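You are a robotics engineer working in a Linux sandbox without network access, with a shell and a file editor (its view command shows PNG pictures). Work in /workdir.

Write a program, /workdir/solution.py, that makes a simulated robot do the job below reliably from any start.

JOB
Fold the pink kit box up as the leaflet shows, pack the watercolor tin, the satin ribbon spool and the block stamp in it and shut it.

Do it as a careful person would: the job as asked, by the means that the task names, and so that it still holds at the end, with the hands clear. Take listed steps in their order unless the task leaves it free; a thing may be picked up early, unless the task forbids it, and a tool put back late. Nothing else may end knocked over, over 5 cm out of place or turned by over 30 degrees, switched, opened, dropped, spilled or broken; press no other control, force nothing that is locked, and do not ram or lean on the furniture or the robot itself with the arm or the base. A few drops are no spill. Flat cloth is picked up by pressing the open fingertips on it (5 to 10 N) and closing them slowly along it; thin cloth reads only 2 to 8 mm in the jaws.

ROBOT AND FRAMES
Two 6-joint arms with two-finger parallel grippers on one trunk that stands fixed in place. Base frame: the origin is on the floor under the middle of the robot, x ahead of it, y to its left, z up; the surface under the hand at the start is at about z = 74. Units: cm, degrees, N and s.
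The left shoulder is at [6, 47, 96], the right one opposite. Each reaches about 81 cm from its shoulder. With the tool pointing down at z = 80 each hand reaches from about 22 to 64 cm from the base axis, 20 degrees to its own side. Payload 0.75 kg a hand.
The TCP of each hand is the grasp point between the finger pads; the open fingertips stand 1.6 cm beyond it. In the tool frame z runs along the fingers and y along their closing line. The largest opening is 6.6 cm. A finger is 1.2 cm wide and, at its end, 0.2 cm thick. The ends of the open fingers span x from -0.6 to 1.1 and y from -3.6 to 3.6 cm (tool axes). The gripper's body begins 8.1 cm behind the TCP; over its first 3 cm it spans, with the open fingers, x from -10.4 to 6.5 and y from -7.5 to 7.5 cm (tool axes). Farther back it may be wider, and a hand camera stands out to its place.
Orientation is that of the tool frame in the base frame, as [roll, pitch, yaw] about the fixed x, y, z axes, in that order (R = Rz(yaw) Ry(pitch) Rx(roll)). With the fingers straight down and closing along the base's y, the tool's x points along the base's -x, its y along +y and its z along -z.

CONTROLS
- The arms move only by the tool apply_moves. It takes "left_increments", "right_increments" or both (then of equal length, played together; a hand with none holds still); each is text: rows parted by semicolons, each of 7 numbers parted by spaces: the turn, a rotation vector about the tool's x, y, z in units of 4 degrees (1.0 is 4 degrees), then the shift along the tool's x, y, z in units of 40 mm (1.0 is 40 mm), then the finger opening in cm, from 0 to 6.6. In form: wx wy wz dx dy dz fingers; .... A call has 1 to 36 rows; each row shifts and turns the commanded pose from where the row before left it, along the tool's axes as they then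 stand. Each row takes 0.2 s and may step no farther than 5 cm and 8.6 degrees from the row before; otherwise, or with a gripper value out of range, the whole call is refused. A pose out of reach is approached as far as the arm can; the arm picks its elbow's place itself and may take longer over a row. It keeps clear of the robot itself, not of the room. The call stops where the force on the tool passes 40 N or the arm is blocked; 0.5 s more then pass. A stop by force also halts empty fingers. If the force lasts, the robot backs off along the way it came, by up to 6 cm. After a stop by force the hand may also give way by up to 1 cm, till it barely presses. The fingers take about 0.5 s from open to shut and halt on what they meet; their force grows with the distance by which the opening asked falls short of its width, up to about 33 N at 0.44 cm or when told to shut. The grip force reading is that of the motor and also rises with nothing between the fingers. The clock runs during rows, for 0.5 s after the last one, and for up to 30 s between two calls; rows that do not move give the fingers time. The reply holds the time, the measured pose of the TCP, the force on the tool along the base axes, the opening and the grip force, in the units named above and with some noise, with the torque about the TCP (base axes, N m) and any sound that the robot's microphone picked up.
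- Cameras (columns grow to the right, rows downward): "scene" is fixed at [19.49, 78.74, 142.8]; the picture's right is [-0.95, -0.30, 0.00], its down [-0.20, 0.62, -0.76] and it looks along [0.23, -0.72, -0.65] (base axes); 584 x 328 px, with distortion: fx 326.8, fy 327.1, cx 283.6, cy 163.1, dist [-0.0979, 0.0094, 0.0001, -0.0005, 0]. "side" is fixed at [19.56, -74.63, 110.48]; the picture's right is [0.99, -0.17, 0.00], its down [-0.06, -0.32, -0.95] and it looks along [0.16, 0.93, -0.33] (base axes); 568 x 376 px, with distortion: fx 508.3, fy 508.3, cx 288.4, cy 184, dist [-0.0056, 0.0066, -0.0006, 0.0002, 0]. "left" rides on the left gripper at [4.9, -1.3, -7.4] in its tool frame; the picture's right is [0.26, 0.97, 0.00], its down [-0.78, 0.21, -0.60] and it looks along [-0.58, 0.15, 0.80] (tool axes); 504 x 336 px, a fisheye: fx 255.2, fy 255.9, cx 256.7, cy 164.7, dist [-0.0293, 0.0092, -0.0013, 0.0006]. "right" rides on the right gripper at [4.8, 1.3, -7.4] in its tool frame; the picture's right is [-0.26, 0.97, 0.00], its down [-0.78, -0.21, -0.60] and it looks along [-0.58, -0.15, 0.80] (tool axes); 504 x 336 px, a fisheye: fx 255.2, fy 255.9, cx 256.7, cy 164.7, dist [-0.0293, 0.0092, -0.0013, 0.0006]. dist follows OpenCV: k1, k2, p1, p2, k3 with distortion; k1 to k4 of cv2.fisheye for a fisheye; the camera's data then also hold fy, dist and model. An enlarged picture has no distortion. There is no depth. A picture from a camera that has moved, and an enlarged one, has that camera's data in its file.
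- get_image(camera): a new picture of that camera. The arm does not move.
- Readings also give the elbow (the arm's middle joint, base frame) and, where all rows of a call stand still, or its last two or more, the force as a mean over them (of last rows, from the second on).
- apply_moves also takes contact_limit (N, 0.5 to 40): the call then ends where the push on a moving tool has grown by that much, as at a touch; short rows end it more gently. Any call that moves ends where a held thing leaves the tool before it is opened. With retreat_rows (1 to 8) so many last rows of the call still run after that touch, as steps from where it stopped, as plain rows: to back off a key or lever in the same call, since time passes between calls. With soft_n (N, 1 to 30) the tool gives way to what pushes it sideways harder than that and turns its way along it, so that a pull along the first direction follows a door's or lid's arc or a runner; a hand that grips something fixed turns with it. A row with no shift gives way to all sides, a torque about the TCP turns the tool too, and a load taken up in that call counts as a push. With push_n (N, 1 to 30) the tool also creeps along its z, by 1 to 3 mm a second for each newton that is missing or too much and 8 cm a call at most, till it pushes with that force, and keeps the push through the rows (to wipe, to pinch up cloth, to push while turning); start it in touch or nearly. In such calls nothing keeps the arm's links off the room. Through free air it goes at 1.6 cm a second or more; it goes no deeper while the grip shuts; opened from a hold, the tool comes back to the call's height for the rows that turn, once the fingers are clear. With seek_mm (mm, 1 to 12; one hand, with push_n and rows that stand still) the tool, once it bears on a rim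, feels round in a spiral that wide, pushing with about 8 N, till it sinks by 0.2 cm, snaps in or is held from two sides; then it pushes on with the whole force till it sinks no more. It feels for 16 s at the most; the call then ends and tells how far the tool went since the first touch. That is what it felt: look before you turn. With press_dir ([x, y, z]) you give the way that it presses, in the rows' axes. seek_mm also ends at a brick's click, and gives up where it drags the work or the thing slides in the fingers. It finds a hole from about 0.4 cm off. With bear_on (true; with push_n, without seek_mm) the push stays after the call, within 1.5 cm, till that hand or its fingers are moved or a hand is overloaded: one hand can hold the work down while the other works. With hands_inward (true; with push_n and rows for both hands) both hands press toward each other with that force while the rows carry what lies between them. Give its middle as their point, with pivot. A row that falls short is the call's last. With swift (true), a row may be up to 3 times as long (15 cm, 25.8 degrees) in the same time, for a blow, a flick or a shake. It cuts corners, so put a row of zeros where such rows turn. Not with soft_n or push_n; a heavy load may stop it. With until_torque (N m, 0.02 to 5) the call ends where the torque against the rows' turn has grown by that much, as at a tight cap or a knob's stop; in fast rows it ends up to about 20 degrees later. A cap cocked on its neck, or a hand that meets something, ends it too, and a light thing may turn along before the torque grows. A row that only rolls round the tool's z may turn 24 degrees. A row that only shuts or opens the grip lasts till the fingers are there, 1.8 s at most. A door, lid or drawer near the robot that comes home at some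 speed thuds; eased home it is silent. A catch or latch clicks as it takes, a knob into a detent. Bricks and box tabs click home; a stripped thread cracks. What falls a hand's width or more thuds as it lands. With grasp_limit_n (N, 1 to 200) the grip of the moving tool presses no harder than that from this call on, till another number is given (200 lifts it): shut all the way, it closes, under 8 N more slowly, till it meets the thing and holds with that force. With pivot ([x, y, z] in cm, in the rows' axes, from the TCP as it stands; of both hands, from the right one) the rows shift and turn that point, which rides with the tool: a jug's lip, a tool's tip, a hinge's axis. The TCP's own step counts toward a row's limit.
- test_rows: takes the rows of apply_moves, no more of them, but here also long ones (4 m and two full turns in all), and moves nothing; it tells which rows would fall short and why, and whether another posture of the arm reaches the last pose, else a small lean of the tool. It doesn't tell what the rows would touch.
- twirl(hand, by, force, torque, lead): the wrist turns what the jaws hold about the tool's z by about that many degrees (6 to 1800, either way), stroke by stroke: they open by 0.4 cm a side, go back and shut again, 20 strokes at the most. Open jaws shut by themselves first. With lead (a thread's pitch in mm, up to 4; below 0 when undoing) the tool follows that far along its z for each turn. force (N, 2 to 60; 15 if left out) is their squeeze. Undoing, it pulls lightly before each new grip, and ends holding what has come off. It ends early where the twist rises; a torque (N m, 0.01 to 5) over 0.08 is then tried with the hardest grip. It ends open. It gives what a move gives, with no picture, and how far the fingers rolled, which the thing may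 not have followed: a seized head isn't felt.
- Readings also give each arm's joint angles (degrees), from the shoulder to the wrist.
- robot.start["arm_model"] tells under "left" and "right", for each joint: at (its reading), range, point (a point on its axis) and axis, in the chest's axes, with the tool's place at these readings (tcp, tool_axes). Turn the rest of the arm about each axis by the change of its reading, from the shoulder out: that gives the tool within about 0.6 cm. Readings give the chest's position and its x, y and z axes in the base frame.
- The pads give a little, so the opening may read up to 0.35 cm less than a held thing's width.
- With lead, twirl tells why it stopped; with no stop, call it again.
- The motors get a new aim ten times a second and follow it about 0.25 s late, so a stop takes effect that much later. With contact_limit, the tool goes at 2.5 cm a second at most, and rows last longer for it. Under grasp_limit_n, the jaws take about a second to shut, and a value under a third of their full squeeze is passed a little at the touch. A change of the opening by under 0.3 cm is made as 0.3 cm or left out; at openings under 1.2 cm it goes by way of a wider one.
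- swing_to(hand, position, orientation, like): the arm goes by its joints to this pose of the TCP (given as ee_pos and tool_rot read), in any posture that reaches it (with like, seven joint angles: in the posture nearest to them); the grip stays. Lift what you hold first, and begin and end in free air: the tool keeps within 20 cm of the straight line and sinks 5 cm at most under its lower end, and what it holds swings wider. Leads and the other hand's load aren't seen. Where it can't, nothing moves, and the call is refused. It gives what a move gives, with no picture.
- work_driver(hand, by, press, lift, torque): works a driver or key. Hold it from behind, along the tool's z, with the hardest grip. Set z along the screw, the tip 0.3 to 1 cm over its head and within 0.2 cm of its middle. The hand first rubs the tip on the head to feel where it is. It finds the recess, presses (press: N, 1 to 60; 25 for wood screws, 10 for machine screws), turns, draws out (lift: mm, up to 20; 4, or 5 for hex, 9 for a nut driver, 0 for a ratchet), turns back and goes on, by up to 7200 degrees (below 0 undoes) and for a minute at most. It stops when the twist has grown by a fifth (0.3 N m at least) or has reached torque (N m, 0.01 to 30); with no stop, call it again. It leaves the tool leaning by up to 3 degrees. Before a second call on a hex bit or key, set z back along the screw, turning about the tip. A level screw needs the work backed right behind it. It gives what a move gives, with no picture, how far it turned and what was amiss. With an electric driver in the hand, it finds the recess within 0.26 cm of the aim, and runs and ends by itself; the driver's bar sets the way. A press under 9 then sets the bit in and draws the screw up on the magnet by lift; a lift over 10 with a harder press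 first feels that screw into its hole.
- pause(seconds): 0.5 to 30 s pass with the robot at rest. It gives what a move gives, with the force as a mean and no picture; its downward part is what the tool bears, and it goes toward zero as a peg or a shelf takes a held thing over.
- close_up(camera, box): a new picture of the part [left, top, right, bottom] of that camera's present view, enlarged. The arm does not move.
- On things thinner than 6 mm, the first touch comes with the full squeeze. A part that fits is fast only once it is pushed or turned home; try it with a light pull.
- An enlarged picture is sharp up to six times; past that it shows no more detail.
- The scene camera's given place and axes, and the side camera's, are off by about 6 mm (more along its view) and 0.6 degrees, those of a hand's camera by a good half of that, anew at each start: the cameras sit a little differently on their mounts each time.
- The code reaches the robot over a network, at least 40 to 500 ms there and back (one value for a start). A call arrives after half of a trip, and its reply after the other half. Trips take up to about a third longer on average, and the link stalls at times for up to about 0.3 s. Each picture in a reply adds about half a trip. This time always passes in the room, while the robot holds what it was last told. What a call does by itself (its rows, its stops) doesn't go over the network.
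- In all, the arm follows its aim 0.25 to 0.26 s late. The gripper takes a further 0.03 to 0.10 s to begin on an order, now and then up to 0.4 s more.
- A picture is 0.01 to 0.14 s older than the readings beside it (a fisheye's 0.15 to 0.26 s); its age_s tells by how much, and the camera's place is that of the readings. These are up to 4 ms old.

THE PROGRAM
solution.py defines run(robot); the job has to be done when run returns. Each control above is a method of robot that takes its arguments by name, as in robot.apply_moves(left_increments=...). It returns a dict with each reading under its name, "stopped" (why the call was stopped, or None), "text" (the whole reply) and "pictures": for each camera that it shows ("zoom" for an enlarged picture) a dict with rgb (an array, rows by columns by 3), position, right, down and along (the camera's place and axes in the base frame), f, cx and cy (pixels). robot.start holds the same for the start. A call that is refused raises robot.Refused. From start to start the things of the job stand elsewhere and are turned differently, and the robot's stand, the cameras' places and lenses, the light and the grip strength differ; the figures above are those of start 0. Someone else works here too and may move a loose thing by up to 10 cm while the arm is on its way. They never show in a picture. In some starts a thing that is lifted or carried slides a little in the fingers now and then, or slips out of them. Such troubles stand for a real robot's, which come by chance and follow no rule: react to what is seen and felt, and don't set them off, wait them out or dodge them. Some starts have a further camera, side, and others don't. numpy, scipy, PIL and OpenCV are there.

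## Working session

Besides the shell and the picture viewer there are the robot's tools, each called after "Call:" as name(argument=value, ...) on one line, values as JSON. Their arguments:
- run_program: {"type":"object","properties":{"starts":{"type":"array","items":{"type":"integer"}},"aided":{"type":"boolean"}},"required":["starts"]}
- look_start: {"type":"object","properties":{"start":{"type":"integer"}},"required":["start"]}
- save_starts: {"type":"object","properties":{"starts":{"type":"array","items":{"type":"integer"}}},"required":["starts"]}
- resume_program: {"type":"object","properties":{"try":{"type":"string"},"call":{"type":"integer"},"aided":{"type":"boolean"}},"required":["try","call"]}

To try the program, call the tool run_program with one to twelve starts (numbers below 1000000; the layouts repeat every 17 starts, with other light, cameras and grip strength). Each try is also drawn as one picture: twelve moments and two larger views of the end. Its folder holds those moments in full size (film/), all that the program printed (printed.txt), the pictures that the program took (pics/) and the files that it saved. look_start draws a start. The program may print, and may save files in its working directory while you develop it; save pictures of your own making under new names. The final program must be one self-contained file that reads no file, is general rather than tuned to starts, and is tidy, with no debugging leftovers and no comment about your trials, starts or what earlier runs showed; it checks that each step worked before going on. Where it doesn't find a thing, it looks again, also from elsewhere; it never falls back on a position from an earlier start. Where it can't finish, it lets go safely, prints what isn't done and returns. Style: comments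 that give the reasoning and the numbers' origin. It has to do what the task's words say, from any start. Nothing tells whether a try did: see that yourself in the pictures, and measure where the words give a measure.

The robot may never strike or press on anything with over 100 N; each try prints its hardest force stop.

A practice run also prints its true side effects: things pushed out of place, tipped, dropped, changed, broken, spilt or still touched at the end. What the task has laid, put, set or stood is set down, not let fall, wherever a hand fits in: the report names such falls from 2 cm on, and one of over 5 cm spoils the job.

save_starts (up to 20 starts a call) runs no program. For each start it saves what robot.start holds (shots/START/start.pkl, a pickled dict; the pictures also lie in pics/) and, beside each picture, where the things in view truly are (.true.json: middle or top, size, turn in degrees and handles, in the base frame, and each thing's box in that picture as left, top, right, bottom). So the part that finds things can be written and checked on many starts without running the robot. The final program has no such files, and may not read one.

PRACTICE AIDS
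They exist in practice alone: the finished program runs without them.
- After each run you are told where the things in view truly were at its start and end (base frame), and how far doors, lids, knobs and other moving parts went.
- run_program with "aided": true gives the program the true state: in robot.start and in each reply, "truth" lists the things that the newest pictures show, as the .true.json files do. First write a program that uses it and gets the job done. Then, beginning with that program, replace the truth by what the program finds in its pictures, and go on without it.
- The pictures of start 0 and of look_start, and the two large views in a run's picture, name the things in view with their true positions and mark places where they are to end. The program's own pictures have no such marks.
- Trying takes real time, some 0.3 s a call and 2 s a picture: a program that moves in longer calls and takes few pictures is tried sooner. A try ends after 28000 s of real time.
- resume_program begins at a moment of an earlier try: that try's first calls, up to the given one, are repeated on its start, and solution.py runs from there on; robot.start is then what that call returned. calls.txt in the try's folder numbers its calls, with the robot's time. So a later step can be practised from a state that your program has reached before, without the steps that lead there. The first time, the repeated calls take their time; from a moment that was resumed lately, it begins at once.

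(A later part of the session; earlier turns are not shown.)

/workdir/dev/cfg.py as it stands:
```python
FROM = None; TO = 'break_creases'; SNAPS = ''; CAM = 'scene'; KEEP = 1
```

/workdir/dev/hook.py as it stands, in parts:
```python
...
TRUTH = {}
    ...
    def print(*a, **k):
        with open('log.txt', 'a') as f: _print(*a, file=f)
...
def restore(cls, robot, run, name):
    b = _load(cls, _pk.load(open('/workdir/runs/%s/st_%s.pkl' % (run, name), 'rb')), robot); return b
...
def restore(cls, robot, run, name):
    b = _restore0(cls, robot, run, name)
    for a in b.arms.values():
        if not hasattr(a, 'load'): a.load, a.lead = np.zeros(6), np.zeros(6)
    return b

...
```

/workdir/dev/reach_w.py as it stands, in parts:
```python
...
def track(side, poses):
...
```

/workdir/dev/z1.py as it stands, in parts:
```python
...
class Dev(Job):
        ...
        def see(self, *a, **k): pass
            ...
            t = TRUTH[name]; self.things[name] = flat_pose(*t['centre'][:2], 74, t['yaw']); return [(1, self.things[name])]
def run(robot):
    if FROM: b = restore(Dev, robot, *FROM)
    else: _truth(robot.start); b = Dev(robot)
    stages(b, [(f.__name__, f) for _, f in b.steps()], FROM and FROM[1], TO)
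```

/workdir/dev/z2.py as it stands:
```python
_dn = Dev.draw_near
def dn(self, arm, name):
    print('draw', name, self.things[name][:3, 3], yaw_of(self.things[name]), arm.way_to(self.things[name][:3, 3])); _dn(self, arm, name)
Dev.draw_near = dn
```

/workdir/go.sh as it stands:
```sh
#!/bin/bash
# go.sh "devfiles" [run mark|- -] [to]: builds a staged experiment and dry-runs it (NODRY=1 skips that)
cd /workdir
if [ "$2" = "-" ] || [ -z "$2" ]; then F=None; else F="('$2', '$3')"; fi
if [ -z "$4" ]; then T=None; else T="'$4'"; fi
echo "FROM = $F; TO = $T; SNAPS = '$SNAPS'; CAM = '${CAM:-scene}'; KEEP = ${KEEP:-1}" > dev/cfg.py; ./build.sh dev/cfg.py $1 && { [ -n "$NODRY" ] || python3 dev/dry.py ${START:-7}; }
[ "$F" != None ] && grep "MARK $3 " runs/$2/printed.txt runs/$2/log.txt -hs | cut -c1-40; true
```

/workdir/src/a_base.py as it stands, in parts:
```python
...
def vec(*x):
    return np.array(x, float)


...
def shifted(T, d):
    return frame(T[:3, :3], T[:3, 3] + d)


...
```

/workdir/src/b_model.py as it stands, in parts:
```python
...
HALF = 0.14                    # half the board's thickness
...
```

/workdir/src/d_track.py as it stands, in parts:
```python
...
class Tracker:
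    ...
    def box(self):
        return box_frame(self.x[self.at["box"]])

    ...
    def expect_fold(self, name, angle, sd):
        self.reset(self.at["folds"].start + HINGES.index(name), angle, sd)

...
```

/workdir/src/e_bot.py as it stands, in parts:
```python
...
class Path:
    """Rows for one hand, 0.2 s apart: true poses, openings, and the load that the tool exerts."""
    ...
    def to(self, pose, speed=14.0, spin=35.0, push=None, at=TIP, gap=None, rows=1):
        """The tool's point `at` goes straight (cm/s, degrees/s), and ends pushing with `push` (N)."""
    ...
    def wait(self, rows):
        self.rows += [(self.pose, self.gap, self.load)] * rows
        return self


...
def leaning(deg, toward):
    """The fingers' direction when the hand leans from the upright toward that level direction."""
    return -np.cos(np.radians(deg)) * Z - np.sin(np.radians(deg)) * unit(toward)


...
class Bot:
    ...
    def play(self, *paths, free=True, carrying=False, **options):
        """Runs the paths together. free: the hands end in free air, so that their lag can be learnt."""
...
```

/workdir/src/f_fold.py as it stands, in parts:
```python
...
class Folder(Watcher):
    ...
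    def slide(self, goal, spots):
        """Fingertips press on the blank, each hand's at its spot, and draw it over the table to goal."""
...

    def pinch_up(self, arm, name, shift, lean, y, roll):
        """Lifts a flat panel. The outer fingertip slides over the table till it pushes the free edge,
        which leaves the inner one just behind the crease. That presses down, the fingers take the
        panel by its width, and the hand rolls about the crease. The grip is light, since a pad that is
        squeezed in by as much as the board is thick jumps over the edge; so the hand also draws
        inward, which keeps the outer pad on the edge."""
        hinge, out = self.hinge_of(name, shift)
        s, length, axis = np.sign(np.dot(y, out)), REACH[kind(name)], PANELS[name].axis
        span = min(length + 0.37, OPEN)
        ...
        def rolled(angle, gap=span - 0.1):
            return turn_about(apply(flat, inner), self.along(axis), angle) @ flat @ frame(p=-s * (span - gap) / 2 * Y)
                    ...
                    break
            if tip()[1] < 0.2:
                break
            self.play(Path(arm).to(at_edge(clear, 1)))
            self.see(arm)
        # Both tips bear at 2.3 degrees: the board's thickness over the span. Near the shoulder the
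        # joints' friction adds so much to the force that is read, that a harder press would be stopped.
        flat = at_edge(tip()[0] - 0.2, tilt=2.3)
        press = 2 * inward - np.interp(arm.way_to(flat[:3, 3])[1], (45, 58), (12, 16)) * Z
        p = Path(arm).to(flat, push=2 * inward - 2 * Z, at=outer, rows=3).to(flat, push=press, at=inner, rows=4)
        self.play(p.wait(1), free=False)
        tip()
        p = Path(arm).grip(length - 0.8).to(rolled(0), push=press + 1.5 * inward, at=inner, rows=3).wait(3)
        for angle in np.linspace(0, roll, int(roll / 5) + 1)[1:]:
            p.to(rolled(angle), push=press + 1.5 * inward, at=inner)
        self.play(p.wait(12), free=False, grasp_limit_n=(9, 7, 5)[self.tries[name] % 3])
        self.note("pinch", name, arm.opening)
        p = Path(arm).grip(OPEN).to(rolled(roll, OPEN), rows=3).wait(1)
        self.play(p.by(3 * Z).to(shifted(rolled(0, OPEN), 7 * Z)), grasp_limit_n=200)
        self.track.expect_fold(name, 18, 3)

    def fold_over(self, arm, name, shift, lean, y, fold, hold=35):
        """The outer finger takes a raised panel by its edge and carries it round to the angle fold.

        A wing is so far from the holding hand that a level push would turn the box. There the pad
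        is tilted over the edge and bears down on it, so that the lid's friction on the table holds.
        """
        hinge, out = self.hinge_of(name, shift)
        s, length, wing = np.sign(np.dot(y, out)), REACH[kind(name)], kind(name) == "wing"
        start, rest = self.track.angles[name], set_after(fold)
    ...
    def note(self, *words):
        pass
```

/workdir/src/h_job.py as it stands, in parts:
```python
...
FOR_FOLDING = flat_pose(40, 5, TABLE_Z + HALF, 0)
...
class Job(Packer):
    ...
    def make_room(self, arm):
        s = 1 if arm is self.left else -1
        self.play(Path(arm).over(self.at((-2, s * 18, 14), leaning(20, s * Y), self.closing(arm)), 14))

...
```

Call:
run_program(starts=[0,1,2,3,4,5,8,9], aided=true)

```text
start 0: the program ran to its end; ended at 310 s after 175 calls; force stops 0; side effects: none; picture: runs/078_start0/film.png
truly, at the start (base frame, cm): pink kit box middle [34.3, 12.3, 74.1], turned 0.0 degrees; watercolor tin middle [30.4, -16.0, 74.8], turned 59.0 degrees; pink kit box inside top [34.3, 12.5, 74.3], turned 0.0 degrees; satin ribbon spool middle [50.9, -9.7, 74.8], turned -133.0 degrees; block stamp middle [52.4, -24.3, 74.8], turned -85.0 degrees; pink kit box inner wall middle [34.3, -5.5, 74.1], turned to -0.0 degrees (shut 90.0, open 0.0); pink kit box wall top middle [34.3, -2.0, 74.1], turned to -0.0 degrees (shut 90.0, open 0.0); pink kit box front wall middle [34.3, 1.5, 74.1], turned to -0.0 degrees (shut 90.0, open 0.0); pink kit box left side middle [22.5, 12.3, 74.1], turned to -0.0 degrees (shut 90.0, open 0.0); pink kit box left front ear middle [22.5, 2.0, 74.1], turned to -0.0 degrees (shut 90.0, open 0.0); pink kit box left back ear middle [22.5, 22.6, 74.1], turned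 to 0.0 degrees (shut 90.0, open 0.0); pink kit box back wall middle [34.3, 23.1, 74.1], turned to -0.0 degrees (shut 90.0, open 0.0); pink kit box right front ear middle [46.1, 2.0, 74.1], turned to -0.0 degrees (shut 90.0, open 0.0); pink kit box right side middle [46.1, 12.3, 74.1], turned to -0.0 degrees (shut 90.0, open 0.0); pink kit box right back ear middle [46.1, 22.6, 74.1], turned to 0.0 degrees (shut 90.0, open 0.0); pink kit box left lid wing middle [23.7, 33.8, 74.1], turned to 0.0 degrees (shut 90.0, open 0.0)
truly, at the end (base frame, cm): pink kit box middle [41.9, 5.9, 74.2], turned 1.0 degrees; watercolor tin middle [41.2, -28.2, 74.8], turned 30.0 degrees; pink kit box inside top [41.9, 6.1, 74.3], turned 1.0 degrees; satin ribbon spool middle [50.3, -33.9, 74.8], turned -133.0 degrees; block stamp middle [52.4, -24.3, 74.8], turned -85.0 degrees; pink kit box inner wall middle [42.3, -11.7, 75.0], turned to 15.6 degrees (shut 90.0, open 0.0); pink kit box wall top middle [42.2, -8.4, 74.2], turned to 0.3 degrees (shut 90.0, open 0.0); pink kit box front wall middle [42.1, -4.9, 74.2], turned to -0.0 degrees (shut 90.0, open 0.0); pink kit box left front ear middle [30.5, -4.6, 75.1], turned to 0.0 degrees (shut 90.0, open 0.0); pink kit box lid middle [41.4, 27.0, 74.1], turned to -0.0 degrees (shut 90.0, open 0.0); pink kit box back wall middle [41.6, 16.8, 74.1], turned to 0.0 degrees (shut 90.0, open 0.0); pink kit box right front ear middle [53.8, -4.1, 75.1], turned to 0.0 degrees (shut 90.0, open 0.0); pink kit box left lid wing middle [30.8, 27.2, 74.2], turned to 0.0 degrees (shut 90.0, open 0.0); pink kit box left back ear middle [30.0, 15.9, 75.1], turned to 0.0 degrees (shut 90.0, open 0.0); pink kit box right lid wing middle [52.0, 27.6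, 74.2], turned to 0.0 degrees (shut 90.0, open 0.0); pink kit box lid flap middle [41.2, 36.9, 74.2], turned to 0.0 degrees (shut 90.0, open 0.0)
truly, parts that move: pink kit box inner wall turns from 90 (shut) to 0 (open) degrees: -0 at the start, -0 to 38.1 on the way, 15.6 at the end; pink kit box wall top turns from 90 (shut) to 0 (open) degrees: -0 at the start, -0 to 9.5 on the way, 0.3 at the end; pink kit box front wall turns from 90 (shut) to 0 (open) degrees: -0 at the start, -0.1 to -0 on the way, -0 at the end; pink kit box left side turns from 90 (shut) to 0 (open) degrees: -0 at the start, -0 to 40.8 on the way, 17.8 at the end; pink kit box left front ear turns from 90 (shut) to 0 (open) degrees: -0 at the start, -0 to -0 on the way, 0 at the end; pink kit box left back ear turns from 90 (shut) to 0 (open) degrees: 0 at the start, 0 to 0 on the way, 0 at the end; pink kit box back wall turns from 90 (shut) to 0 (open) degrees: -0 at the start, -0 to -0 on the way, 0 at the end; pink kit box right front ear turns from 90 (shut) to 0 (open) degrees: -0 at the start, -0 to -0 on the way, 0 at the end

start 1: the program ran to its end; ended at 272 s after 178 calls; force stops 0; side effects: none; picture: runs/078_start1/film.png
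truly, at the start (base frame, cm): pink kit box middle [37.3, 11.4, 74.1], turned -25.0 degrees; watercolor tin middle [34.4, -20.7, 74.8], turned 73.0 degrees; pink kit box inside top [37.4, 11.6, 74.3], turned -25.0 degrees; satin ribbon spool middle [57.6, -26.6, 74.8], turned 1.0 degrees; block stamp middle [44.9, -19.6, 74.8], turned 173.0 degrees; pink kit box inner wall middle [29.9, -4.7, 74.1], turned to -0.0 degrees (shut 90.0, open 0.0); pink kit box right front ear middle [43.7, -2.8, 74.1], turned to -0.0 degrees (shut 90.0, open 0.0); pink kit box wall top middle [31.3, -1.6, 74.1], turned to -0.0 degrees (shut 90.0, open 0.0); pink kit box front wall middle [32.8, 1.6, 74.1], turned to -0.0 degrees (shut 90.0, open 0.0); pink kit box left side middle [26.6, 16.4, 74.1], turned to -0.0 degrees (shut 90.0, open 0.0); pink kit box left front ear middle [22.3, 7.0, 74.1], turned to -0.0 degrees (shut 90.0, open 0.0); pink kit box back wall middle [41.8, 21.3, 74.1], turned to -0.0 degrees (shut 90.0, open 0.0); pink kit box right side middle [48.0, 6.5, 74.1], turned to -0.0 degrees (shut 90.0, open 0.0); pink kit box left back ear middle [30.9, 25.7, 74.1], turned to 0.0 degrees (shut 90.0, open 0.0); pink kit box right back ear middle [52.3, 15.8, 74.1], turned to 0.0 degrees (shut 90.0, open 0.0); pink kit box lid middle [46.1, 30.6, 74.1], turned to -0.0 degrees (shut 90.0, open 0.0)
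truly, at the end (base frame, cm): pink kit box middle [41.5, 6.5, 74.2], turned 0.0 degrees; watercolor tin middle [44.1, -30.1, 74.8], turned -1.0 degrees; pink kit box inside top [41.5, 6.7, 74.3], turned 0.0 degrees; satin ribbon spool middle [57.6, -26.6, 74.8], turned 1.0 degrees; block stamp middle [32.0, -26.1, 74.8], turned -120.0 degrees; pink kit box inner wall middle [41.6, -11.1, 75.1], turned to 16.8 degrees (shut 90.0, open 0.0); pink kit box wall top middle [41.5, -7.8, 74.2], turned to 0.1 degrees (shut 90.0, open 0.0); pink kit box front wall middle [41.5, -4.3, 74.2], turned to -0.0 degrees (shut 90.0, open 0.0); pink kit box left front ear middle [29.9, -3.8, 75.1], turned to 0.0 degrees (shut 90.0, open 0.0); pink kit box lid middle [41.4, 27.6, 74.1], turned to 0.0 degrees (shut 90.0, open 0.0); pink kit box back wall middle [41.4, 17.3, 74.2], turned to 0.0 degrees (shut 90.0, open 0.0); pink kit box right front ear middle [53.2, -3.7, 75.0], turned to 0.0 degrees (shut 90.0, open 0.0); pink kit box left lid wing middle [30.8, 27.9, 74.2], turned to 0.1 degrees (shut 90.0, open 0.0); pink kit box left back ear middle [29.8, 16.7, 75.1], turned to 0.0 degrees (shut 90.0, open 0.0); pink kit box right lid wing middle [51.9, 28.1, 74.2], turned to 0.1 degrees (shut 90.0, open 0.0); pink kit box right back ear middle [53.1, 16.8, 75.0], turned to 0.0 degrees (shut 90.0, open 0.0)
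truly, parts that move: pink kit box inner wall turns from 90 (shut) to 0 (open) degrees: -0 at the start, -0 to 39.9 on the way, 16.8 at the end; pink kit box right front ear turns from 90 (shut) to 0 (open) degrees: -0 at the start, -0 to -0 on the way, 0 at the end; pink kit box wall top turns from 90 (shut) to 0 (open) degrees: -0 at the start, -0.1 to 7.1 on the way, 0.1 at the end; pink kit box front wall turns from 90 (shut) to 0 (open) degrees: -0 at the start, -0.1 to -0 on the way, -0 at the end; pink kit box left side turns from 90 (shut) to 0 (open) degrees: -0 at the start, -0 to 40.2 on the way, 17.2 at the end; pink kit box left front ear turns from 90 (shut) to 0 (open) degrees: -0 at the start, -0 to -0 on the way, 0 at the end; pink kit box back wall turns from 90 (shut) to 0 (open) degrees: -0 at the start, -0 to -0 on the way, 0 at the end; pink kit box right side turns from 90 (shut) to 0 (open) degrees: -0 at the start, -0 to 38.3 on the way, 16.2 at the end

start 2: the program ran to its end; ended at 336 s after 226 calls; force stops 0; side effects: none; picture: runs/078_start2/film.png
truly, at the start (base frame, cm): pink kit box middle [40.9, 20.8, 74.1], turned 12.0 degrees; watercolor tin middle [52.5, -16.2, 74.8], turned -168.0 degrees; pink kit box inside top [40.9, 21.0, 74.3], turned 12.0 degrees; satin ribbon spool middle [45.8, -6.5, 74.8], turned 116.0 degrees; block stamp middle [63.5, 11.0, 74.8], turned -95.0 degrees; pink kit box right back ear middle [50.4, 33.2, 74.1], turned to 0.0 degrees (shut 90.0, open 0.0); pink kit box back wall middle [38.7, 31.4, 74.1], turned to -0.0 degrees (shut 90.0, open 0.0); pink kit box right lid wing middle [47.0, 44.0, 74.1], turned to 0.0 degrees (shut 90.0, open 0.0); pink kit box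 lid middle [36.7, 41.5, 74.1], turned to -0.0 degrees (shut 90.0, open 0.0); pink kit box right side middle [52.5, 23.2, 74.1], turned to -0.0 degrees (shut 90.0, open 0.0); pink kit box inner wall middle [44.5, 3.4, 74.1], turned to -0.0 degrees (shut 90.0, open 0.0); pink kit box left back ear middle [27.3, 28.5, 74.1], turned to 0.0 degrees (shut 90.0, open 0.0); pink kit box lid flap middle [34.7, 51.1, 74.1], turned to -0.0 degrees (shut 90.0, open 0.0); pink kit box left lid wing middle [26.2, 39.7, 74.1], turned to 0.0 degrees (shut 90.0, open 0.0); pink kit box left front ear middle [31.4, 8.4, 74.1], turned to -0.0 degrees (shut 90.0, open 0.0); pink kit box wall top middle [43.8, 6.8, 74.1], turned to -0.0 degrees (shut 90.0, open 0.0)
truly, at the end (base frame, cm): pink kit box middle [42.3, 6.0, 74.2], turned 1.0 degrees; watercolor tin middle [46.8, -24.0, 74.8], turned -150.0 degrees; pink kit box inside top [42.3, 6.2, 74.3], turned 1.0 degrees; satin ribbon spool middle [49.8, -33.8, 74.8], turned 116.0 degrees; block stamp middle [35.1, -27.8, 74.8], turned -150.0 degrees; pink kit box inner wall middle [42.6, -11.7, 75.0], turned to 15.1 degrees (shut 90.0, open 0.0); pink kit box wall top middle [42.5, -8.3, 74.2], turned to 0.2 degrees (shut 90.0, open 0.0); pink kit box front wall middle [42.5, -4.8, 74.2], turned to -0.0 degrees (shut 90.0, open 0.0); pink kit box left front ear middle [30.8, -4.5, 75.1], turned to 0.0 degrees (shut 90.0, open 0.0); pink kit box lid middle [41.9, 27.1, 74.1], turned to -0.0 degrees (shut 90.0, open 0.0); pink kit box right front ear middle [54.1, -4.1, 75.0], turned to 0.0 degrees (shut 90.0, open 0.0); pink kit box back wall middle [42.1, 16.8, 74.1], turned to 0.0 degrees (shut 90.0, open 0.0); pink kit box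 left lid wing middle [31.4, 27.3, 74.2], turned to 0.0 degrees (shut 90.0, open 0.0); pink kit box left back ear middle [30.5, 16.1, 75.1], turned to 0.0 degrees (shut 90.0, open 0.0); pink kit box right lid wing middle [52.5, 27.6, 74.2], turned to 0.0 degrees (shut 90.0, open 0.0); pink kit box lid flap middle [41.8, 36.9, 74.2], turned to 0.0 degrees (shut 90.0, open 0.0)
truly, parts that move: pink kit box right back ear turns from 90 (shut) to 0 (open) degrees: 0 at the start, 0 to 0 on the way, 0 at the end; pink kit box back wall turns from 90 (shut) to 0 (open) degrees: -0 at the start, -0 to -0 on the way, 0 at the end; pink kit box right lid wing turns from 90 (shut) to 0 (open) degrees: 0 at the start, 0 to 0 on the way, 0 at the end; pink kit box lid turns from 90 (shut) to 0 (open) degrees: -0 at the start, -0.1 to -0 on the way, -0 at the end; pink kit box right side turns from 90 (shut) to 0 (open) degrees: -0 at the start, -0 to 38.4 on the way, 16.2 at the end; pink kit box inner wall turns from 90 (shut) to 0 (open) degrees: -0 at the start, -0 to 37.6 on the way, 15.1 at the end; pink kit box left back ear turns from 90 (shut) to 0 (open) degrees: 0 at the start, 0 to 0 on the way, 0 at the end; pink kit box lid flap turns from 90 (shut) to 0 (open) degrees: -0 at the start, -0 to -0 on the way, 0 at the end

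start 3: the program ran to its end; ended at 265 s after 179 calls; force stops 0; side effects: none; picture: runs/078_start3/film.png
truly, at the start (base frame, cm): pink kit box middle [39.8, 20.7, 74.1], turned -6.0 degrees; watercolor tin middle [38.8, -8.5, 74.8], turned 122.0 degrees; pink kit box inside top [39.8, 20.9, 74.3], turned -6.0 degrees; satin ribbon spool middle [57.6, -9.4, 74.8], turned -13.0 degrees; block stamp middle [33.0, -29.0, 74.8], turned 132.0 degrees; pink kit box inner wall middle [38.0, 3.1, 74.1], turned to -0.0 degrees (shut 90.0, open 0.0); pink kit box left front ear middle [27.0, 11.8, 74.1], turned to -0.0 degrees (shut 90.0, open 0.0); pink kit box front wall middle [38.7, 10.0, 74.1], turned to -0.0 degrees (shut 90.0, open 0.0); pink kit box wall top middle [38.3, 6.5, 74.1], turned to -0.0 degrees (shut 90.0, open 0.0); pink kit box left side middle [28.1, 22.0, 74.1], turned to -0.0 degrees (shut 90.0, open 0.0); pink kit box right front ear middle [50.5, 9.3, 74.1], turned to -0.0 degrees (shut 90.0, open 0.0); pink kit box left back ear middle [29.2, 32.2, 74.1], turned to 0.0 degrees (shut 90.0, open 0.0); pink kit box right side middle [51.6, 19.5, 74.1], turned to -0.0 degrees (shut 90.0, open 0.0); pink kit box back wall middle [41.0, 31.5, 74.1], turned to -0.0 degrees (shut 90.0, open 0.0); pink kit box right back ear middle [52.6, 29.7, 74.1], turned to 0.0 degrees (shut 90.0, open 0.0); pink kit box lid middle [42.1, 41.7, 74.1], turned to 0.0 degrees (shut 90.0, open 0.0)
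truly, at the end (base frame, cm): pink kit box middle [42.0, 6.3, 74.2], turned 1.0 degrees; watercolor tin middle [47.0, -24.1, 74.8], turned 30.0 degrees; pink kit box inside top [42.0, 6.5, 74.3], turned 1.0 degrees; satin ribbon spool middle [49.8, -32.1, 74.8], turned -14.0 degrees; block stamp middle [33.0, -29.0, 74.8], turned 132.0 degrees; pink kit box inner wall middle [42.3, -11.3, 75.0], turned to 14.9 degrees (shut 90.0, open 0.0); pink kit box wall top middle [42.2, -8.0, 74.2], turned to 0.2 degrees (shut 90.0, open 0.0); pink kit box front wall middle [42.2, -4.5, 74.2], turned to -0.0 degrees (shut 90.0, open 0.0); pink kit box left front ear middle [30.5, -4.1, 75.1], turned to 0.0 degrees (shut 90.0, open 0.0); pink kit box lid middle [41.6, 27.5, 74.1], turned to 0.0 degrees (shut 90.0, open 0.0); pink kit box back wall middle [41.7, 17.2, 74.2], turned to 0.0 degrees (shut 90.0, open 0.0); pink kit box right front ear middle [53.8, -3.7, 75.1], turned to 0.0 degrees (shut 90.0, open 0.0); pink kit box left lid wing middle [31.0, 27.6, 74.2], turned to 0.1 degrees (shut 90.0, open 0.0); pink kit box left back ear middle [30.1, 16.4, 75.1], turned to 0.0 degrees (shut 90.0, open 0.0); pink kit box right lid wing middle [52.1, 28.0, 74.2], turned to 0.1 degrees (shut 90.0, open 0.0); pink kit box lid flap middle [41.4, 37.3, 74.2], turned to 0.0 degrees (shut 90.0, open 0.0)
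truly, parts that move: pink kit box inner wall turns from 90 (shut) to 0 (open) degrees: -0 at the start, -0 to 37.2 on the way, 14.9 at the end; pink kit box left front ear turns from 90 (shut) to 0 (open) degrees: -0 at the start, -0 to -0 on the way, 0 at the end; pink kit box front wall turns from 90 (shut) to 0 (open) degrees: -0 at the start, -0.1 to -0 on the way, -0 at the end; pink kit box wall top turns from 90 (shut) to 0 (open) degrees: -0 at the start, -0 to 10.1 on the way, 0.2 at the end; pink kit box left side turns from 90 (shut) to 0 (open) degrees: -0 at the start, -0 to 40.8 on the way, 17.9 at the end; pink kit box right front ear turns from 90 (shut) to 0 (open) degrees: -0 at the start, -0 to -0 on the way, 0 at the end; pink kit box left back ear turns from 90 (shut) to 0 (open) degrees: 0 at the start, 0 to 0 on the way, 0 at the end; pink kit box right side turns from 90 (shut) to 0 (open) degrees: -0 at the start, -0 to 39.2 on the way, 16.7 at the end

start 4: the program ran to its end; ended at 261 s after 175 calls; force stops 0; side effects: none; picture: runs/078_start4/film.png
truly, at the start (base frame, cm): pink kit box middle [40.0, 17.1, 74.1], turned -1.0 degrees; watercolor tin middle [35.5, -28.4, 74.8], turned -122.0 degrees; pink kit box inside top [40.0, 17.3, 74.3], turned -1.0 degrees; satin ribbon spool middle [40.8, -12.3, 74.8], turned 35.0 degrees; block stamp middle [59.0, -21.4, 74.8], turned 18.0 degrees; pink kit box left front ear middle [28.0, 7.0, 74.1], turned to -0.0 degrees (shut 90.0, open 0.0); pink kit box left side middle [28.2, 17.3, 74.1], turned to -0.0 degrees (shut 90.0, open 0.0); pink kit box front wall middle [39.8, 6.3, 74.1], turned to -0.0 degrees (shut 90.0, open 0.0); pink kit box inner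 wall middle [39.7, -0.7, 74.1], turned to -0.0 degrees (shut 90.0, open 0.0); pink kit box wall top middle [39.7, 2.8, 74.1], turned to -0.0 degrees (shut 90.0, open 0.0); pink kit box left back ear middle [28.4, 27.6, 74.1], turned to 0.0 degrees (shut 90.0, open 0.0); pink kit box back wall middle [40.2, 27.9, 74.1], turned to -0.0 degrees (shut 90.0, open 0.0); pink kit box right front ear middle [51.6, 6.6, 74.1], turned to -0.0 degrees (shut 90.0, open 0.0); pink kit box right side middle [51.8, 16.9, 74.1], turned to -0.0 degrees (shut 90.0, open 0.0); pink kit box left lid wing middle [29.8, 38.8, 74.1], turned to 0.0 degrees (shut 90.0, open 0.0); pink kit box right back ear middle [52.0, 27.1, 74.1], turned to 0.0 degrees (shut 90.0, open 0.0)
truly, at the end (base frame, cm): pink kit box middle [41.8, 6.2, 74.2], turned 0.0 degrees; watercolor tin middle [35.5, -28.4, 74.8], turned -122.0 degrees; pink kit box inside top [41.8, 6.3, 74.3], turned 0.0 degrees; satin ribbon spool middle [46.9, -23.8, 74.8], turned 44.0 degrees; block stamp middle [59.0, -21.4, 74.8], turned 18.0 degrees; pink kit box inner wall middle [42.0, -11.5, 75.0], turned to 15.6 degrees (shut 90.0, open 0.0); pink kit box wall top middle [41.9, -8.2, 74.2], turned to 0.2 degrees (shut 90.0, open 0.0); pink kit box front wall middle [41.9, -4.7, 74.2], turned to -0.0 degrees (shut 90.0, open 0.0); pink kit box left front ear middle [30.3, -4.2, 75.1], turned to 0.0 degrees (shut 90.0, open 0.0); pink kit box lid middle [41.6, 27.3, 74.1], turned to 0.0 degrees (shut 90.0, open 0.0); pink kit box right front ear middle [53.6, -4.0, 75.0], turned to 0.0 degrees (shut 90.0, open 0.0); pink kit box back wall middle [41.7, 17.0, 74.1], turned to 0.0 degrees (shut 90.0, open 0.0); pink kit box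 left lid wing middle [31.0, 27.5, 74.2], turned to 0.0 degrees (shut 90.0, open 0.0); pink kit box left back ear middle [30.1, 16.3, 75.1], turned to 0.0 degrees (shut 90.0, open 0.0); pink kit box right lid wing middle [52.2, 27.7, 74.2], turned to 0.0 degrees (shut 90.0, open 0.0); pink kit box lid flap middle [41.6, 37.1, 74.2], turned to 0.0 degrees (shut 90.0, open 0.0)
truly, parts that move: pink kit box left front ear turns from 90 (shut) to 0 (open) degrees: -0 at the start, -0 to -0 on the way, 0 at the end; pink kit box left side turns from 90 (shut) to 0 (open) degrees: -0 at the start, -0 to 40.7 on the way, 17.6 at the end; pink kit box front wall turns from 90 (shut) to 0 (open) degrees: -0 at the start, -0.1 to -0 on the way, -0 at the end; pink kit box inner wall turns from 90 (shut) to 0 (open) degrees: -0 at the start, -0 to 38.1 on the way, 15.6 at the end; pink kit box wall top turns from 90 (shut) to 0 (open) degrees: -0 at the start, -0 to 9.1 on the way, 0.2 at the end; pink kit box left back ear turns from 90 (shut) to 0 (open) degrees: 0 at the start, 0 to 0 on the way, 0 at the end; pink kit box back wall turns from 90 (shut) to 0 (open) degrees: -0 at the start, -0 to -0 on the way, 0 at the end; pink kit box right front ear turns from 90 (shut) to 0 (open) degrees: -0 at the start, -0 to -0 on the way, 0 at the end

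start 5: the program ran to its end; ended at 234 s after 162 calls; force stops 0; side effects: none; picture: runs/078_start5/film.png
truly, at the start (base frame, cm): pink kit box middle [38.0, 11.0, 74.1], turned 1.0 degrees; watercolor tin middle [38.4, -21.9, 74.8], turned 172.0 degrees; pink kit box inside top [38.0, 11.2, 74.3], turned 1.0 degrees; satin ribbon spool middle [53.6, -11.0, 74.8], turned -19.0 degrees; block stamp middle [56.0, -22.8, 74.8], turned -151.0 degrees; pink kit box inner wall middle [38.3, -6.8, 74.1], turned to -0.0 degrees (shut 90.0, open 0.0); pink kit box left side middle [26.2, 10.8, 74.1], turned to -0.0 degrees (shut 90.0, open 0.0); pink kit box wall top middle [38.3, -3.3, 74.1], turned to -0.0 degrees (shut 90.0, open 0.0); pink kit box left front ear middle [26.4, 0.5, 74.1], turned to -0.0 degrees (shut 90.0, open 0.0); pink kit box front wall middle [38.2, 0.2, 74.1], turned to -0.0 degrees (shut 90.0, open 0.0); pink kit box left back ear middle [26.0, 21.0, 74.1], turned to 0.0 degrees (shut 90.0, open 0.0); pink kit box back wall middle [37.8, 21.8, 74.1], turned to -0.0 degrees (shut 90.0, open 0.0); pink kit box right front ear middle [50.0, 1.0, 74.1], turned to -0.0 degrees (shut 90.0, open 0.0); pink kit box right side middle [49.8, 11.2, 74.1], turned to -0.0 degrees (shut 90.0, open 0.0); pink kit box left lid wing middle [27.0, 32.3, 74.1], turned to 0.0 degrees (shut 90.0, open 0.0); pink kit box right back ear middle [49.6, 21.5, 74.1], turned to 0.0 degrees (shut 90.0, open 0.0)
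truly, at the end (base frame, cm): pink kit box middle [42.0, 5.7, 74.2], turned 1.0 degrees; watercolor tin middle [44.4, -26.1, 74.8], turned -150.0 degrees; pink kit box inside top [42.0, 5.9, 74.3], turned 1.0 degrees; satin ribbon spool middle [49.9, -34.3, 74.8], turned -19.0 degrees; block stamp middle [56.0, -22.8, 74.8], turned -151.0 degrees; pink kit box inner wall middle [42.3, -11.9, 75.0], turned to 16.0 degrees (shut 90.0, open 0.0); pink kit box wall top middle [42.2, -8.6, 74.2], turned to 0.2 degrees (shut 90.0, open 0.0); pink kit box front wall middle [42.2, -5.1, 74.2], turned to -0.0 degrees (shut 90.0, open 0.0); pink kit box left front ear middle [30.5, -4.8, 75.1], turned to 0.0 degrees (shut 90.0, open 0.0); pink kit box lid middle [41.6, 26.9, 74.1], turned to -0.0 degrees (shut 90.0, open 0.0); pink kit box back wall middle [41.8, 16.6, 74.1], turned to 0.0 degrees (shut 90.0, open 0.0); pink kit box right front ear middle [53.8, -4.3, 75.1], turned to 0.0 degrees (shut 90.0, open 0.0); pink kit box left lid wing middle [31.0, 27.0, 74.2], turned to 0.0 degrees (shut 90.0, open 0.0); pink kit box left back ear middle [30.1, 15.8, 75.1], turned to 0.0 degrees (shut 90.0, open 0.0); pink kit box right lid wing middle [52.1, 27.4, 74.2], turned to 0.0 degrees (shut 90.0, open 0.0); pink kit box lid flap middle [41.4, 36.7, 74.2], turned to 0.0 degrees (shut 90.0, open 0.0)
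truly, parts that move: pink kit box inner wall turns from 90 (shut) to 0 (open) degrees: -0 at the start, -0 to 38.9 on the way, 16 at the end; pink kit box left side turns from 90 (shut) to 0 (open) degrees: -0 at the start, -0 to 40.5 on the way, 17.4 at the end; pink kit box wall top turns from 90 (shut) to 0 (open) degrees: -0 at the start, -0 to 9.2 on the way, 0.2 at the end; pink kit box left front ear turns from 90 (shut) to 0 (open) degrees: -0 at the start, -0 to -0 on the way, 0 at the end; pink kit box front wall turns from 90 (shut) to 0 (open) degrees: -0 at the start, -0.1 to -0 on the way, -0 at the end; pink kit box left back ear turns from 90 (shut) to 0 (open) degrees: 0 at the start, 0 to 0 on the way, 0 at the end; pink kit box back wall turns from 90 (shut) to 0 (open) degrees: -0 at the start, -0 to -0 on the way, 0 at the end; pink kit box right front ear turns from 90 (shut) to 0 (open) degrees: -0 at the start, -0 to -0 on the way, 0 at the end

start 8: the program ran to its end; ended at 410 s after 224 calls; force stops 0; side effects: none; picture: runs/078_start8/film.png
truly, at the start (base frame, cm): pink kit box middle [44.2, 10.5, 74.1], turned -7.0 degrees; watercolor tin middle [56.1, -33.9, 74.8], turned -48.0 degrees; pink kit box inside top [44.2, 10.7, 74.3], turned -7.0 degrees; satin ribbon spool middle [58.5, -19.9, 74.8], turned -115.0 degrees; block stamp middle [41.5, -21.3, 74.8], turned 42.0 degrees; pink kit box left front ear middle [31.1, 1.9, 74.1], turned to -0.0 degrees (shut 90.0, open 0.0); pink kit box inner wall middle [41.9, -7.1, 74.1], turned to -0.0 degrees (shut 90.0, open 0.0); pink kit box left side middle [32.4, 12.0, 74.1], turned to -0.0 degrees (shut 90.0, open 0.0); pink kit box wall top middle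 [42.3, -3.7, 74.1], turned to -0.0 degrees (shut 90.0, open 0.0); pink kit box front wall middle [42.8, -0.2, 74.1], turned to -0.0 degrees (shut 90.0, open 0.0); pink kit box left back ear middle [33.8, 22.2, 74.1], turned to 0.0 degrees (shut 90.0, open 0.0); pink kit box right front ear middle [54.5, -1.2, 74.1], turned to -0.0 degrees (shut 90.0, open 0.0); pink kit box back wall middle [45.5, 21.3, 74.1], turned to -0.0 degrees (shut 90.0, open 0.0); pink kit box right side middle [55.9, 9.0, 74.1], turned to -0.0 degrees (shut 90.0, open 0.0); pink kit box left lid wing middle [36.4, 33.2, 74.1], turned to 0.0 degrees (shut 90.0, open 0.0); pink kit box right back ear middle [57.2, 19.2, 74.1], turned to 0.0 degrees (shut 90.0, open 0.0)
truly, at the end (base frame, cm): pink kit box middle [42.2, 6.4, 74.2], turned 1.0 degrees; watercolor tin middle [56.1, -33.9, 74.8], turned -48.0 degrees; pink kit box inside top [42.2, 6.5, 74.3], turned 1.0 degrees; satin ribbon spool middle [58.5, -19.9, 74.8], turned -115.0 degrees; block stamp middle [47.1, -24.1, 74.8], turned 29.0 degrees; pink kit box inner wall middle [42.6, -11.3, 75.0], turned to 16.5 degrees (shut 90.0, open 0.0); pink kit box wall top middle [42.5, -8.0, 74.2], turned to 0.2 degrees (shut 90.0, open 0.0); pink kit box front wall middle [42.4, -4.5, 74.2], turned to -0.0 degrees (shut 90.0, open 0.0); pink kit box left front ear middle [30.8, -4.2, 75.1], turned to 0.0 degrees (shut 90.0, open 0.0); pink kit box lid middle [41.7, 27.5, 74.1], turned to -0.0 degrees (shut 90.0, open 0.0); pink kit box back wall middle [41.9, 17.2, 74.1], turned to 0.0 degrees (shut 90.0, open 0.0); pink kit box right front ear middle [54.0, -3.7, 75.3], turned to 0.0 degrees (shut 90.0, open 0.0); pink kit box left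 lid wing middle [31.1, 27.6, 74.2], turned to 0.0 degrees (shut 90.0, open 0.0); pink kit box left back ear middle [30.3, 16.4, 75.1], turned to 0.0 degrees (shut 90.0, open 0.0); pink kit box right lid wing middle [52.3, 28.1, 74.2], turned to 0.0 degrees (shut 90.0, open 0.0); pink kit box lid flap middle [41.5, 37.3, 74.2], turned to 0.0 degrees (shut 90.0, open 0.0)
truly, parts that move: pink kit box left front ear turns from 90 (shut) to 0 (open) degrees: -0 at the start, -0 to -0 on the way, 0 at the end; pink kit box inner wall turns from 90 (shut) to 0 (open) degrees: -0 at the start, -0 to 39.4 on the way, 16.5 at the end; pink kit box left side turns from 90 (shut) to 0 (open) degrees: -0 at the start, -0 to 40.7 on the way, 17.7 at the end; pink kit box wall top turns from 90 (shut) to 0 (open) degrees: -0 at the start, -0 to 7.8 on the way, 0.2 at the end; pink kit box front wall turns from 90 (shut) to 0 (open) degrees: -0 at the start, -0.1 to 0.1 on the way, -0 at the end; pink kit box left back ear turns from 90 (shut) to 0 (open) degrees: 0 at the start, 0 to 0 on the way, 0 at the end; pink kit box right front ear turns from 90 (shut) to 0 (open) degrees: -0 at the start, -0 to -0 on the way, 0 at the end; pink kit box back wall turns from 90 (shut) to 0 (open) degrees: -0 at the start, -0 to 0.1 on the way, 0 at the end

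start 9: the program ran to its end; ended at 316 s after 176 calls; force stops 0; side effects: none; picture: runs/078_start9/film.png
truly, at the start (base frame, cm): pink kit box middle [38.5, 2.1, 74.1], turned -38.0 degrees; watercolor tin middle [35.9, -26.5, 74.8], turned -33.0 degrees; pink kit box inside top [38.6, 2.2, 74.3], turned -38.0 degrees; satin ribbon spool middle [51.9, -19.0, 74.8], turned -34.0 degrees; block stamp middle [49.0, -33.3, 74.8], turned 159.0 degrees; pink kit box front wall middle [31.7, -6.4, 74.1], turned to -0.0 degrees (shut 90.0, open 0.0); pink kit box left side middle [29.2, 9.4, 74.1], turned to -0.0 degrees (shut 90.0, open 0.0); pink kit box wall top middle [29.6, -9.1, 74.1], turned to -0.0 degrees (shut 90.0, open 0.0); pink kit box left front ear middle [22.9, 1.4, 74.1], turned to -0.0 degrees (shut 90.0, open 0.0); pink kit box back wall middle [45.2, 10.6, 74.1], turned to -0.0 degrees (shut 90.0, open 0.0); pink kit box right side middle [47.7, -5.3, 74.1], turned to -0.0 degrees (shut 90.0, open 0.0); pink kit box inner wall middle [27.4, -11.8, 74.1], turned to -0.0 degrees (shut 90.0, open 0.0); pink kit box right front ear middle [41.3, -13.3, 74.1], turned to -0.0 degrees (shut 90.0, open 0.0); pink kit box left back ear middle [35.6, 17.5, 74.1], turned to 0.0 degrees (shut 90.0, open 0.0); pink kit box right back ear middle [54.1, 2.8, 74.1], turned to 0.0 degrees (shut 90.0, open 0.0); pink kit box lid middle [51.6, 18.6, 74.1], turned to -0.0 degrees (shut 90.0, open 0.0)
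truly, at the end (base frame, cm): pink kit box middle [42.4, 6.7, 74.2], turned 0.0 degrees; watercolor tin middle [35.9, -26.5, 74.8], turned -33.0 degrees; pink kit box inside top [42.4, 6.9, 74.3], turned 0.0 degrees; satin ribbon spool middle [57.0, -25.1, 74.8], turned -32.0 degrees; block stamp middle [49.0, -33.3, 74.8], turned 159.0 degrees; pink kit box inner wall middle [42.5, -10.9, 75.0], turned to 15.2 degrees (shut 90.0, open 0.0); pink kit box wall top middle [42.5, -7.6, 74.2], turned to 0.2 degrees (shut 90.0, open 0.0); pink kit box front wall middle [42.5, -4.1, 74.2], turned to -0.0 degrees (shut 90.0, open 0.0); pink kit box left front ear middle [30.8, -3.6, 75.1], turned to 0.0 degrees (shut 90.0, open 0.0); pink kit box lid middle [42.3, 27.8, 74.1], turned to 0.0 degrees (shut 90.0, open 0.0); pink kit box back wall middle [42.4, 17.5, 74.1], turned to 0.0 degrees (shut 90.0, open 0.0); pink kit box right front ear middle [54.2, -3.5, 75.1], turned to 0.0 degrees (shut 90.0, open 0.0); pink kit box left lid wing middle [31.7, 28.1, 74.2], turned to 0.1 degrees (shut 90.0, open 0.0); pink kit box left back ear middle [30.7, 16.9, 75.1], turned to 0.0 degrees (shut 90.0, open 0.0); pink kit box right lid wing middle [52.9, 28.3, 74.2], turned to 0.1 degrees (shut 90.0, open 0.0); pink kit box lid flap middle [42.3, 37.7, 74.2], turned to 0.0 degrees (shut 90.0, open 0.0)
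truly, parts that move: pink kit box front wall turns from 90 (shut) to 0 (open) degrees: -0 at the start, -0.1 to -0 on the way, -0 at the end; pink kit box left side turns from 90 (shut) to 0 (open) degrees: -0 at the start, -0 to 40.9 on the way, 18 at the end; pink kit box wall top turns from 90 (shut) to 0 (open) degrees: -0 at the start, -0.1 to 9.9 on the way, 0.2 at the end; pink kit box left front ear turns from 90 (shut) to 0 (open) degrees: -0 at the start, -0 to -0 on the way, 0 at the end; pink kit box back wall turns from 90 (shut) to 0 (open) degrees: -0 at the start, -0 to -0 on the way, 0 at the end; pink kit box right side turns from 90 (shut) to 0 (open) degrees: -0 at the start, -0 to 38.8 on the way, 16.9 at the end; pink kit box inner wall turns from 90 (shut) to 0 (open) degrees: -0 at the start, -0 to 37.3 on the way, 15.2 at the end; pink kit box right front ear turns from 90 (shut) to 0 (open) degrees: -0 at the start, -0 to -0 on the way, 0 at the end
```

```bash
cd /workdir; for s in 0 1 2 3 4 5 8 9; do echo == $s; grep -vE "see\[|MARK look|move |left tip|right tip" runs/078_start$s/log.txt | cut -c1-190; done
```

```text
== 0
MARK make_ready call 121 t=202.8 box [39.4, 5.1, 74.2] 0.0 tilt 0 
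     (1.22 0.20) (0.55 -0.09) (-0.81 -0.09) (-1.39 -0.14)
   . pinch sideR 5.94 box [37.5, 5.0, 74.1] 1.0 tilt 0 sideR=39.2
     (1.09 0.46) (0.74 0.25) (-0.75 -0.03) (-1.43 -0.04)
   . pinch sideL 6.29 box [42.1, 5.0, 74.1] 1.0 tilt 0 sideL=40.8
     (1.35 0.41) (0.81 0.20) (-0.65 0.04) (-0.92 -0.03)
   . pinch inner 6.28 box [41.9, 6.2, 74.2] 1.0 tilt 0 rim=9.5 inner=38.1
MARK break_creases call 175 t=308.2 box [41.9, 5.9, 74.2] 1.0 tilt 0 
== 1
MARK make_ready call 124 t=179.3 box [38.7, 5.7, 74.2] -3.0 tilt 0 
     (0.84 -0.02) (0.74 -0.06) (-0.75 -0.08) (-1.29 -0.09)
   . pinch sideR 6.0 box [36.6, 5.9, 74.1] -3.0 tilt 0 sideR=38.3
     (1.14 0.41) (0.57 0.36) (-0.57 -0.03) (-1.30 -0.04)
   . pinch sideL 6.3 box [41.5, 5.3, 74.1] 0.0 tilt 0 sideL=40.2
     (1.10 0.39) (0.68 0.21) (-0.75 0.05) (-1.46 0.03)
   . pinch inner 6.1 box [41.5, 6.9, 74.2] 0.0 tilt 0 rim=7.1 inner=39.9
MARK break_creases call 178 t=271.3 box [41.5, 6.5, 74.2] 0.0 tilt 0 
== 2
   [59] STOP stopped in row 6 (right hand): the held thing left the tool; the commanded pose is now the [2.5, -3.0, 0.6] [7.4, 3.6, -0.7]
MARK make_ready call 172 t=251.4 box [39.3, 5.6, 74.2] 0.0 tilt 0 
     (1.38 0.52) (0.70 -0.09) (-0.68 -0.07) (-1.29 -0.11)
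   . pinch sideR 6.08 box [37.2, 5.8, 74.1] 0.0 tilt 0 sideR=38.4
     (1.03 0.55) (0.46 0.31) (-0.94 0.00) (-1.67 -0.04)
   . pinch sideL 6.31 box [42.3, 5.5, 74.1] 1.0 tilt 0 sideL=40.2
     (0.81 0.51) (0.66 0.42) (-0.42 0.06) (-0.78 0.03)
   . pinch inner 6.23 box [42.3, 6.3, 74.2] 1.0 tilt 0 rim=9.3 inner=37.6
MARK break_creases call 226 t=335.8 box [42.3, 6.0, 74.2] 1.0 tilt 0 
== 3
MARK make_ready call 125 t=177.2 box [38.9, 5.5, 74.2] -1.0 tilt 0 
     (1.11 0.35) (0.61 -0.07) (-0.58 -0.07) (-0.97 -0.07)
   . pinch sideR 6.11 box [37.4, 5.5, 74.1] -1.0 tilt 0 sideR=39.2
     (1.02 0.58) (0.66 0.25) (-0.86 -0.04) (-1.33 0.01)
   . pinch sideL 6.34 box [41.7, 5.2, 74.1] 0.0 tilt 0 sideL=40.8
     (1.07 0.47) (0.65 0.30) (-1.07 0.04) (-1.78 -0.05)
   . pinch inner 6.27 box [41.8, 7.2, 74.2] 0.0 tilt 0 rim=10.1 inner=37.2
MARK break_creases call 179 t=264.8 box [42.0, 6.3, 74.2] 1.0 tilt 0 
== 4
MARK make_ready call 121 t=169.0 box [38.9, 5.6, 74.2] 0.0 tilt 0 
     (1.07 0.40) (0.52 -0.14) (-0.50 -0.14) (-0.76 -0.09)
   . pinch sideR 6.0 box [37.8, 5.6, 74.1] 0.0 tilt 0 sideR=39.1
     (1.14 0.56) (0.67 0.21) (-1.00 -0.04) (-1.73 -0.07)
   . pinch sideL 6.3 box [42.0, 5.4, 74.1] 1.0 tilt 0 sideL=40.7
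     (1.46 0.35) (0.62 0.29) (-0.70 0.03) (-1.22 -0.04)
   . pinch inner 6.3 box [41.9, 6.7, 74.2] 1.0 tilt 0 rim=9.1 inner=38.1
MARK break_creases call 175 t=260.1 box [41.8, 6.2, 74.2] 0.0 tilt 0 
== 5
MARK make_ready call 108 t=146.8 box [39.1, 5.4, 74.2] 0.0 tilt 0 
     (0.88 0.47) (0.53 -0.13) (-0.45 -0.10) (-0.62 -0.05)
   . pinch sideR 5.97 box [38.2, 5.3, 74.1] 0.0 tilt 0 sideR=39.0
     (1.23 0.79) (0.60 0.44) (-0.93 0.00) (-1.58 -0.03)
   . pinch sideL 6.24 box [41.8, 4.9, 74.1] 1.0 tilt 0 sideL=40.5
     (0.90 0.70) (0.59 0.30) (-0.93 0.13) (-1.53 -0.04)
   . pinch inner 6.24 box [41.8, 6.6, 74.2] 0.0 tilt 0 rim=9.2 inner=38.9
MARK break_creases call 162 t=233.2 box [42.0, 5.7, 74.2] 1.0 tilt 0 
== 8
MARK make_ready call 107 t=181.3 box [39.5, 5.2, 74.2] -1.0 tilt 0 
     (1.10 0.22) (0.67 -0.01) (-0.54 -0.02) (-1.45 -0.09)
   . pinch sideR 5.28 box [37.5, 5.4, 74.1] 0.0 tilt 0 sideR=1.3
     (1.11 0.17) (0.67 0.21) (-0.77 0.01) (-1.29 -0.11)
   . pinch sideR 5.41 box [37.4, 5.3, 74.2] 0.0 tilt 0 sideR=8.4
Trouble: the fold sideR does not stay
   TROUBLE at call 147 box [37.3, 5.2, 74.2] 0.0 tilt 0 
     (1.03 0.22) (0.59 0.16) (-0.82 -0.03) (-1.61 -0.09)
   . pinch sideR 5.92 box [37.3, 5.2, 74.1] 0.0 tilt 0 sideR=47.2
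     (1.05 0.58) (0.58 0.36) (-0.77 -0.06) (-1.39 -0.03)
   . pinch sideL 6.34 box [42.1, 5.3, 74.1] 0.0 tilt 0 sideL=40.7
     (1.34 0.39) (0.52 0.34) (-0.98 -0.03) (-1.77 -0.02)
   . pinch inner 6.18 box [42.1, 7.5, 74.2] 0.0 tilt 0 rim=7.8 inner=39.4
MARK break_creases call 224 t=408.2 box [42.2, 6.4, 74.2] 1.0 tilt 0 
== 9
   spot[48] stamp 0.87 [-0.51  0.05 -0.5 ] [49.0, -33.3, 74.8]
   spot[62] spool 0.00 None [57.0, -25.1, 74.8]
MARK make_ready call 120 t=200.2 box [39.7, 5.5, 74.2] -3.0 tilt 0 
     (0.96 0.06) (0.55 0.18) (-0.76 -0.03) (-1.45 -0.06)
   . pinch sideR 5.98 box [37.8, 5.5, 74.1] -2.0 tilt 0 sideR=38.8
     (0.96 0.49) (0.53 0.36) (0.13 0.01) (-1.05 0.01) (-1.54 0.03)
   . pinch sideL 6.33 box [42.4, 5.4, 74.1] 0.0 tilt 0 sideL=40.9
     (1.37 0.38) (0.64 0.25) (-0.02 0.01) (-1.21 -0.01) (-1.75 -0.03)
   . pinch inner 6.28 box [42.4, 7.3, 74.2] 0.0 tilt 0 rim=9.9 inner=37.3
MARK break_creases call 176 t=313.6 box [42.4, 6.7, 74.2] 0.0 tilt 0 
```

```bash
cd /workdir && python3 - <<'E'
import textwrap
s=open('src/f_fold.py').read()
f=textwrap.dedent(s[s.index('    def pinch_up('):s.index('    def fold_over(')])
f=f.replace('y, roll):','y, roll, limit, pull, down):').replace('(12, 16)','(12, down)').replace('1.5 * inward','(pull - 2) * inward')
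f=f.replace('self.play(p.wait(12), free=False, grasp_limit_n=(9, 7, 5)[self.tries[name] % 3])','r = self.play(p, free=False, grasp_limit_n=limit); print("   limit", limit, "pull", pull, "down", down, "gap", arm.opening, "grip", r["left_grip_force"], "->", TRUTH[name]["now"], *self.tips); self.tips = []\n    p = Path(arm)\n    for angle in np.linspace(roll, 0, 4): p.to(rolled(angle), push=press, at=inner)\n    self.play(p.wait(6), free=False); roll = 0')
f=f.replace('self.note("pinch", name, arm.opening)','').replace('self.track.expect_fold(name, 18, 3)','')
open('dev/z2.py','w').write(f+'''
def run(robot):
    b = restore(Dev, robot, *FROM)
    for k in range(2):
        for v in ((7, 3.5, 16), (9, 3.5, 16), (12, 3.5, 16), (7, 6, 16), (9, 6, 20), (9, 2, 20)):
            b.slide(shifted(FOR_FOLDING, -0.7 * X), {b.left: vec(0, 21, HALF), b.right: vec(0, -17.5, HALF)}) if b.track.box[0, 3] < 38.3 else 0
            b.make_room(b.right)
            pinch_up(b, b.left, "sideR", 6, leaning(12, Y), X, 24, *v); b.see(); print('      rest', TRUTH['sideR']['now'])
''')
E
NODRY=1 KEEP=0 ./go.sh "dev/z1.py dev/z2.py" 078_start8 make_ready
```

```text
MARK make_ready call 107 t=181.3 box [39
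```

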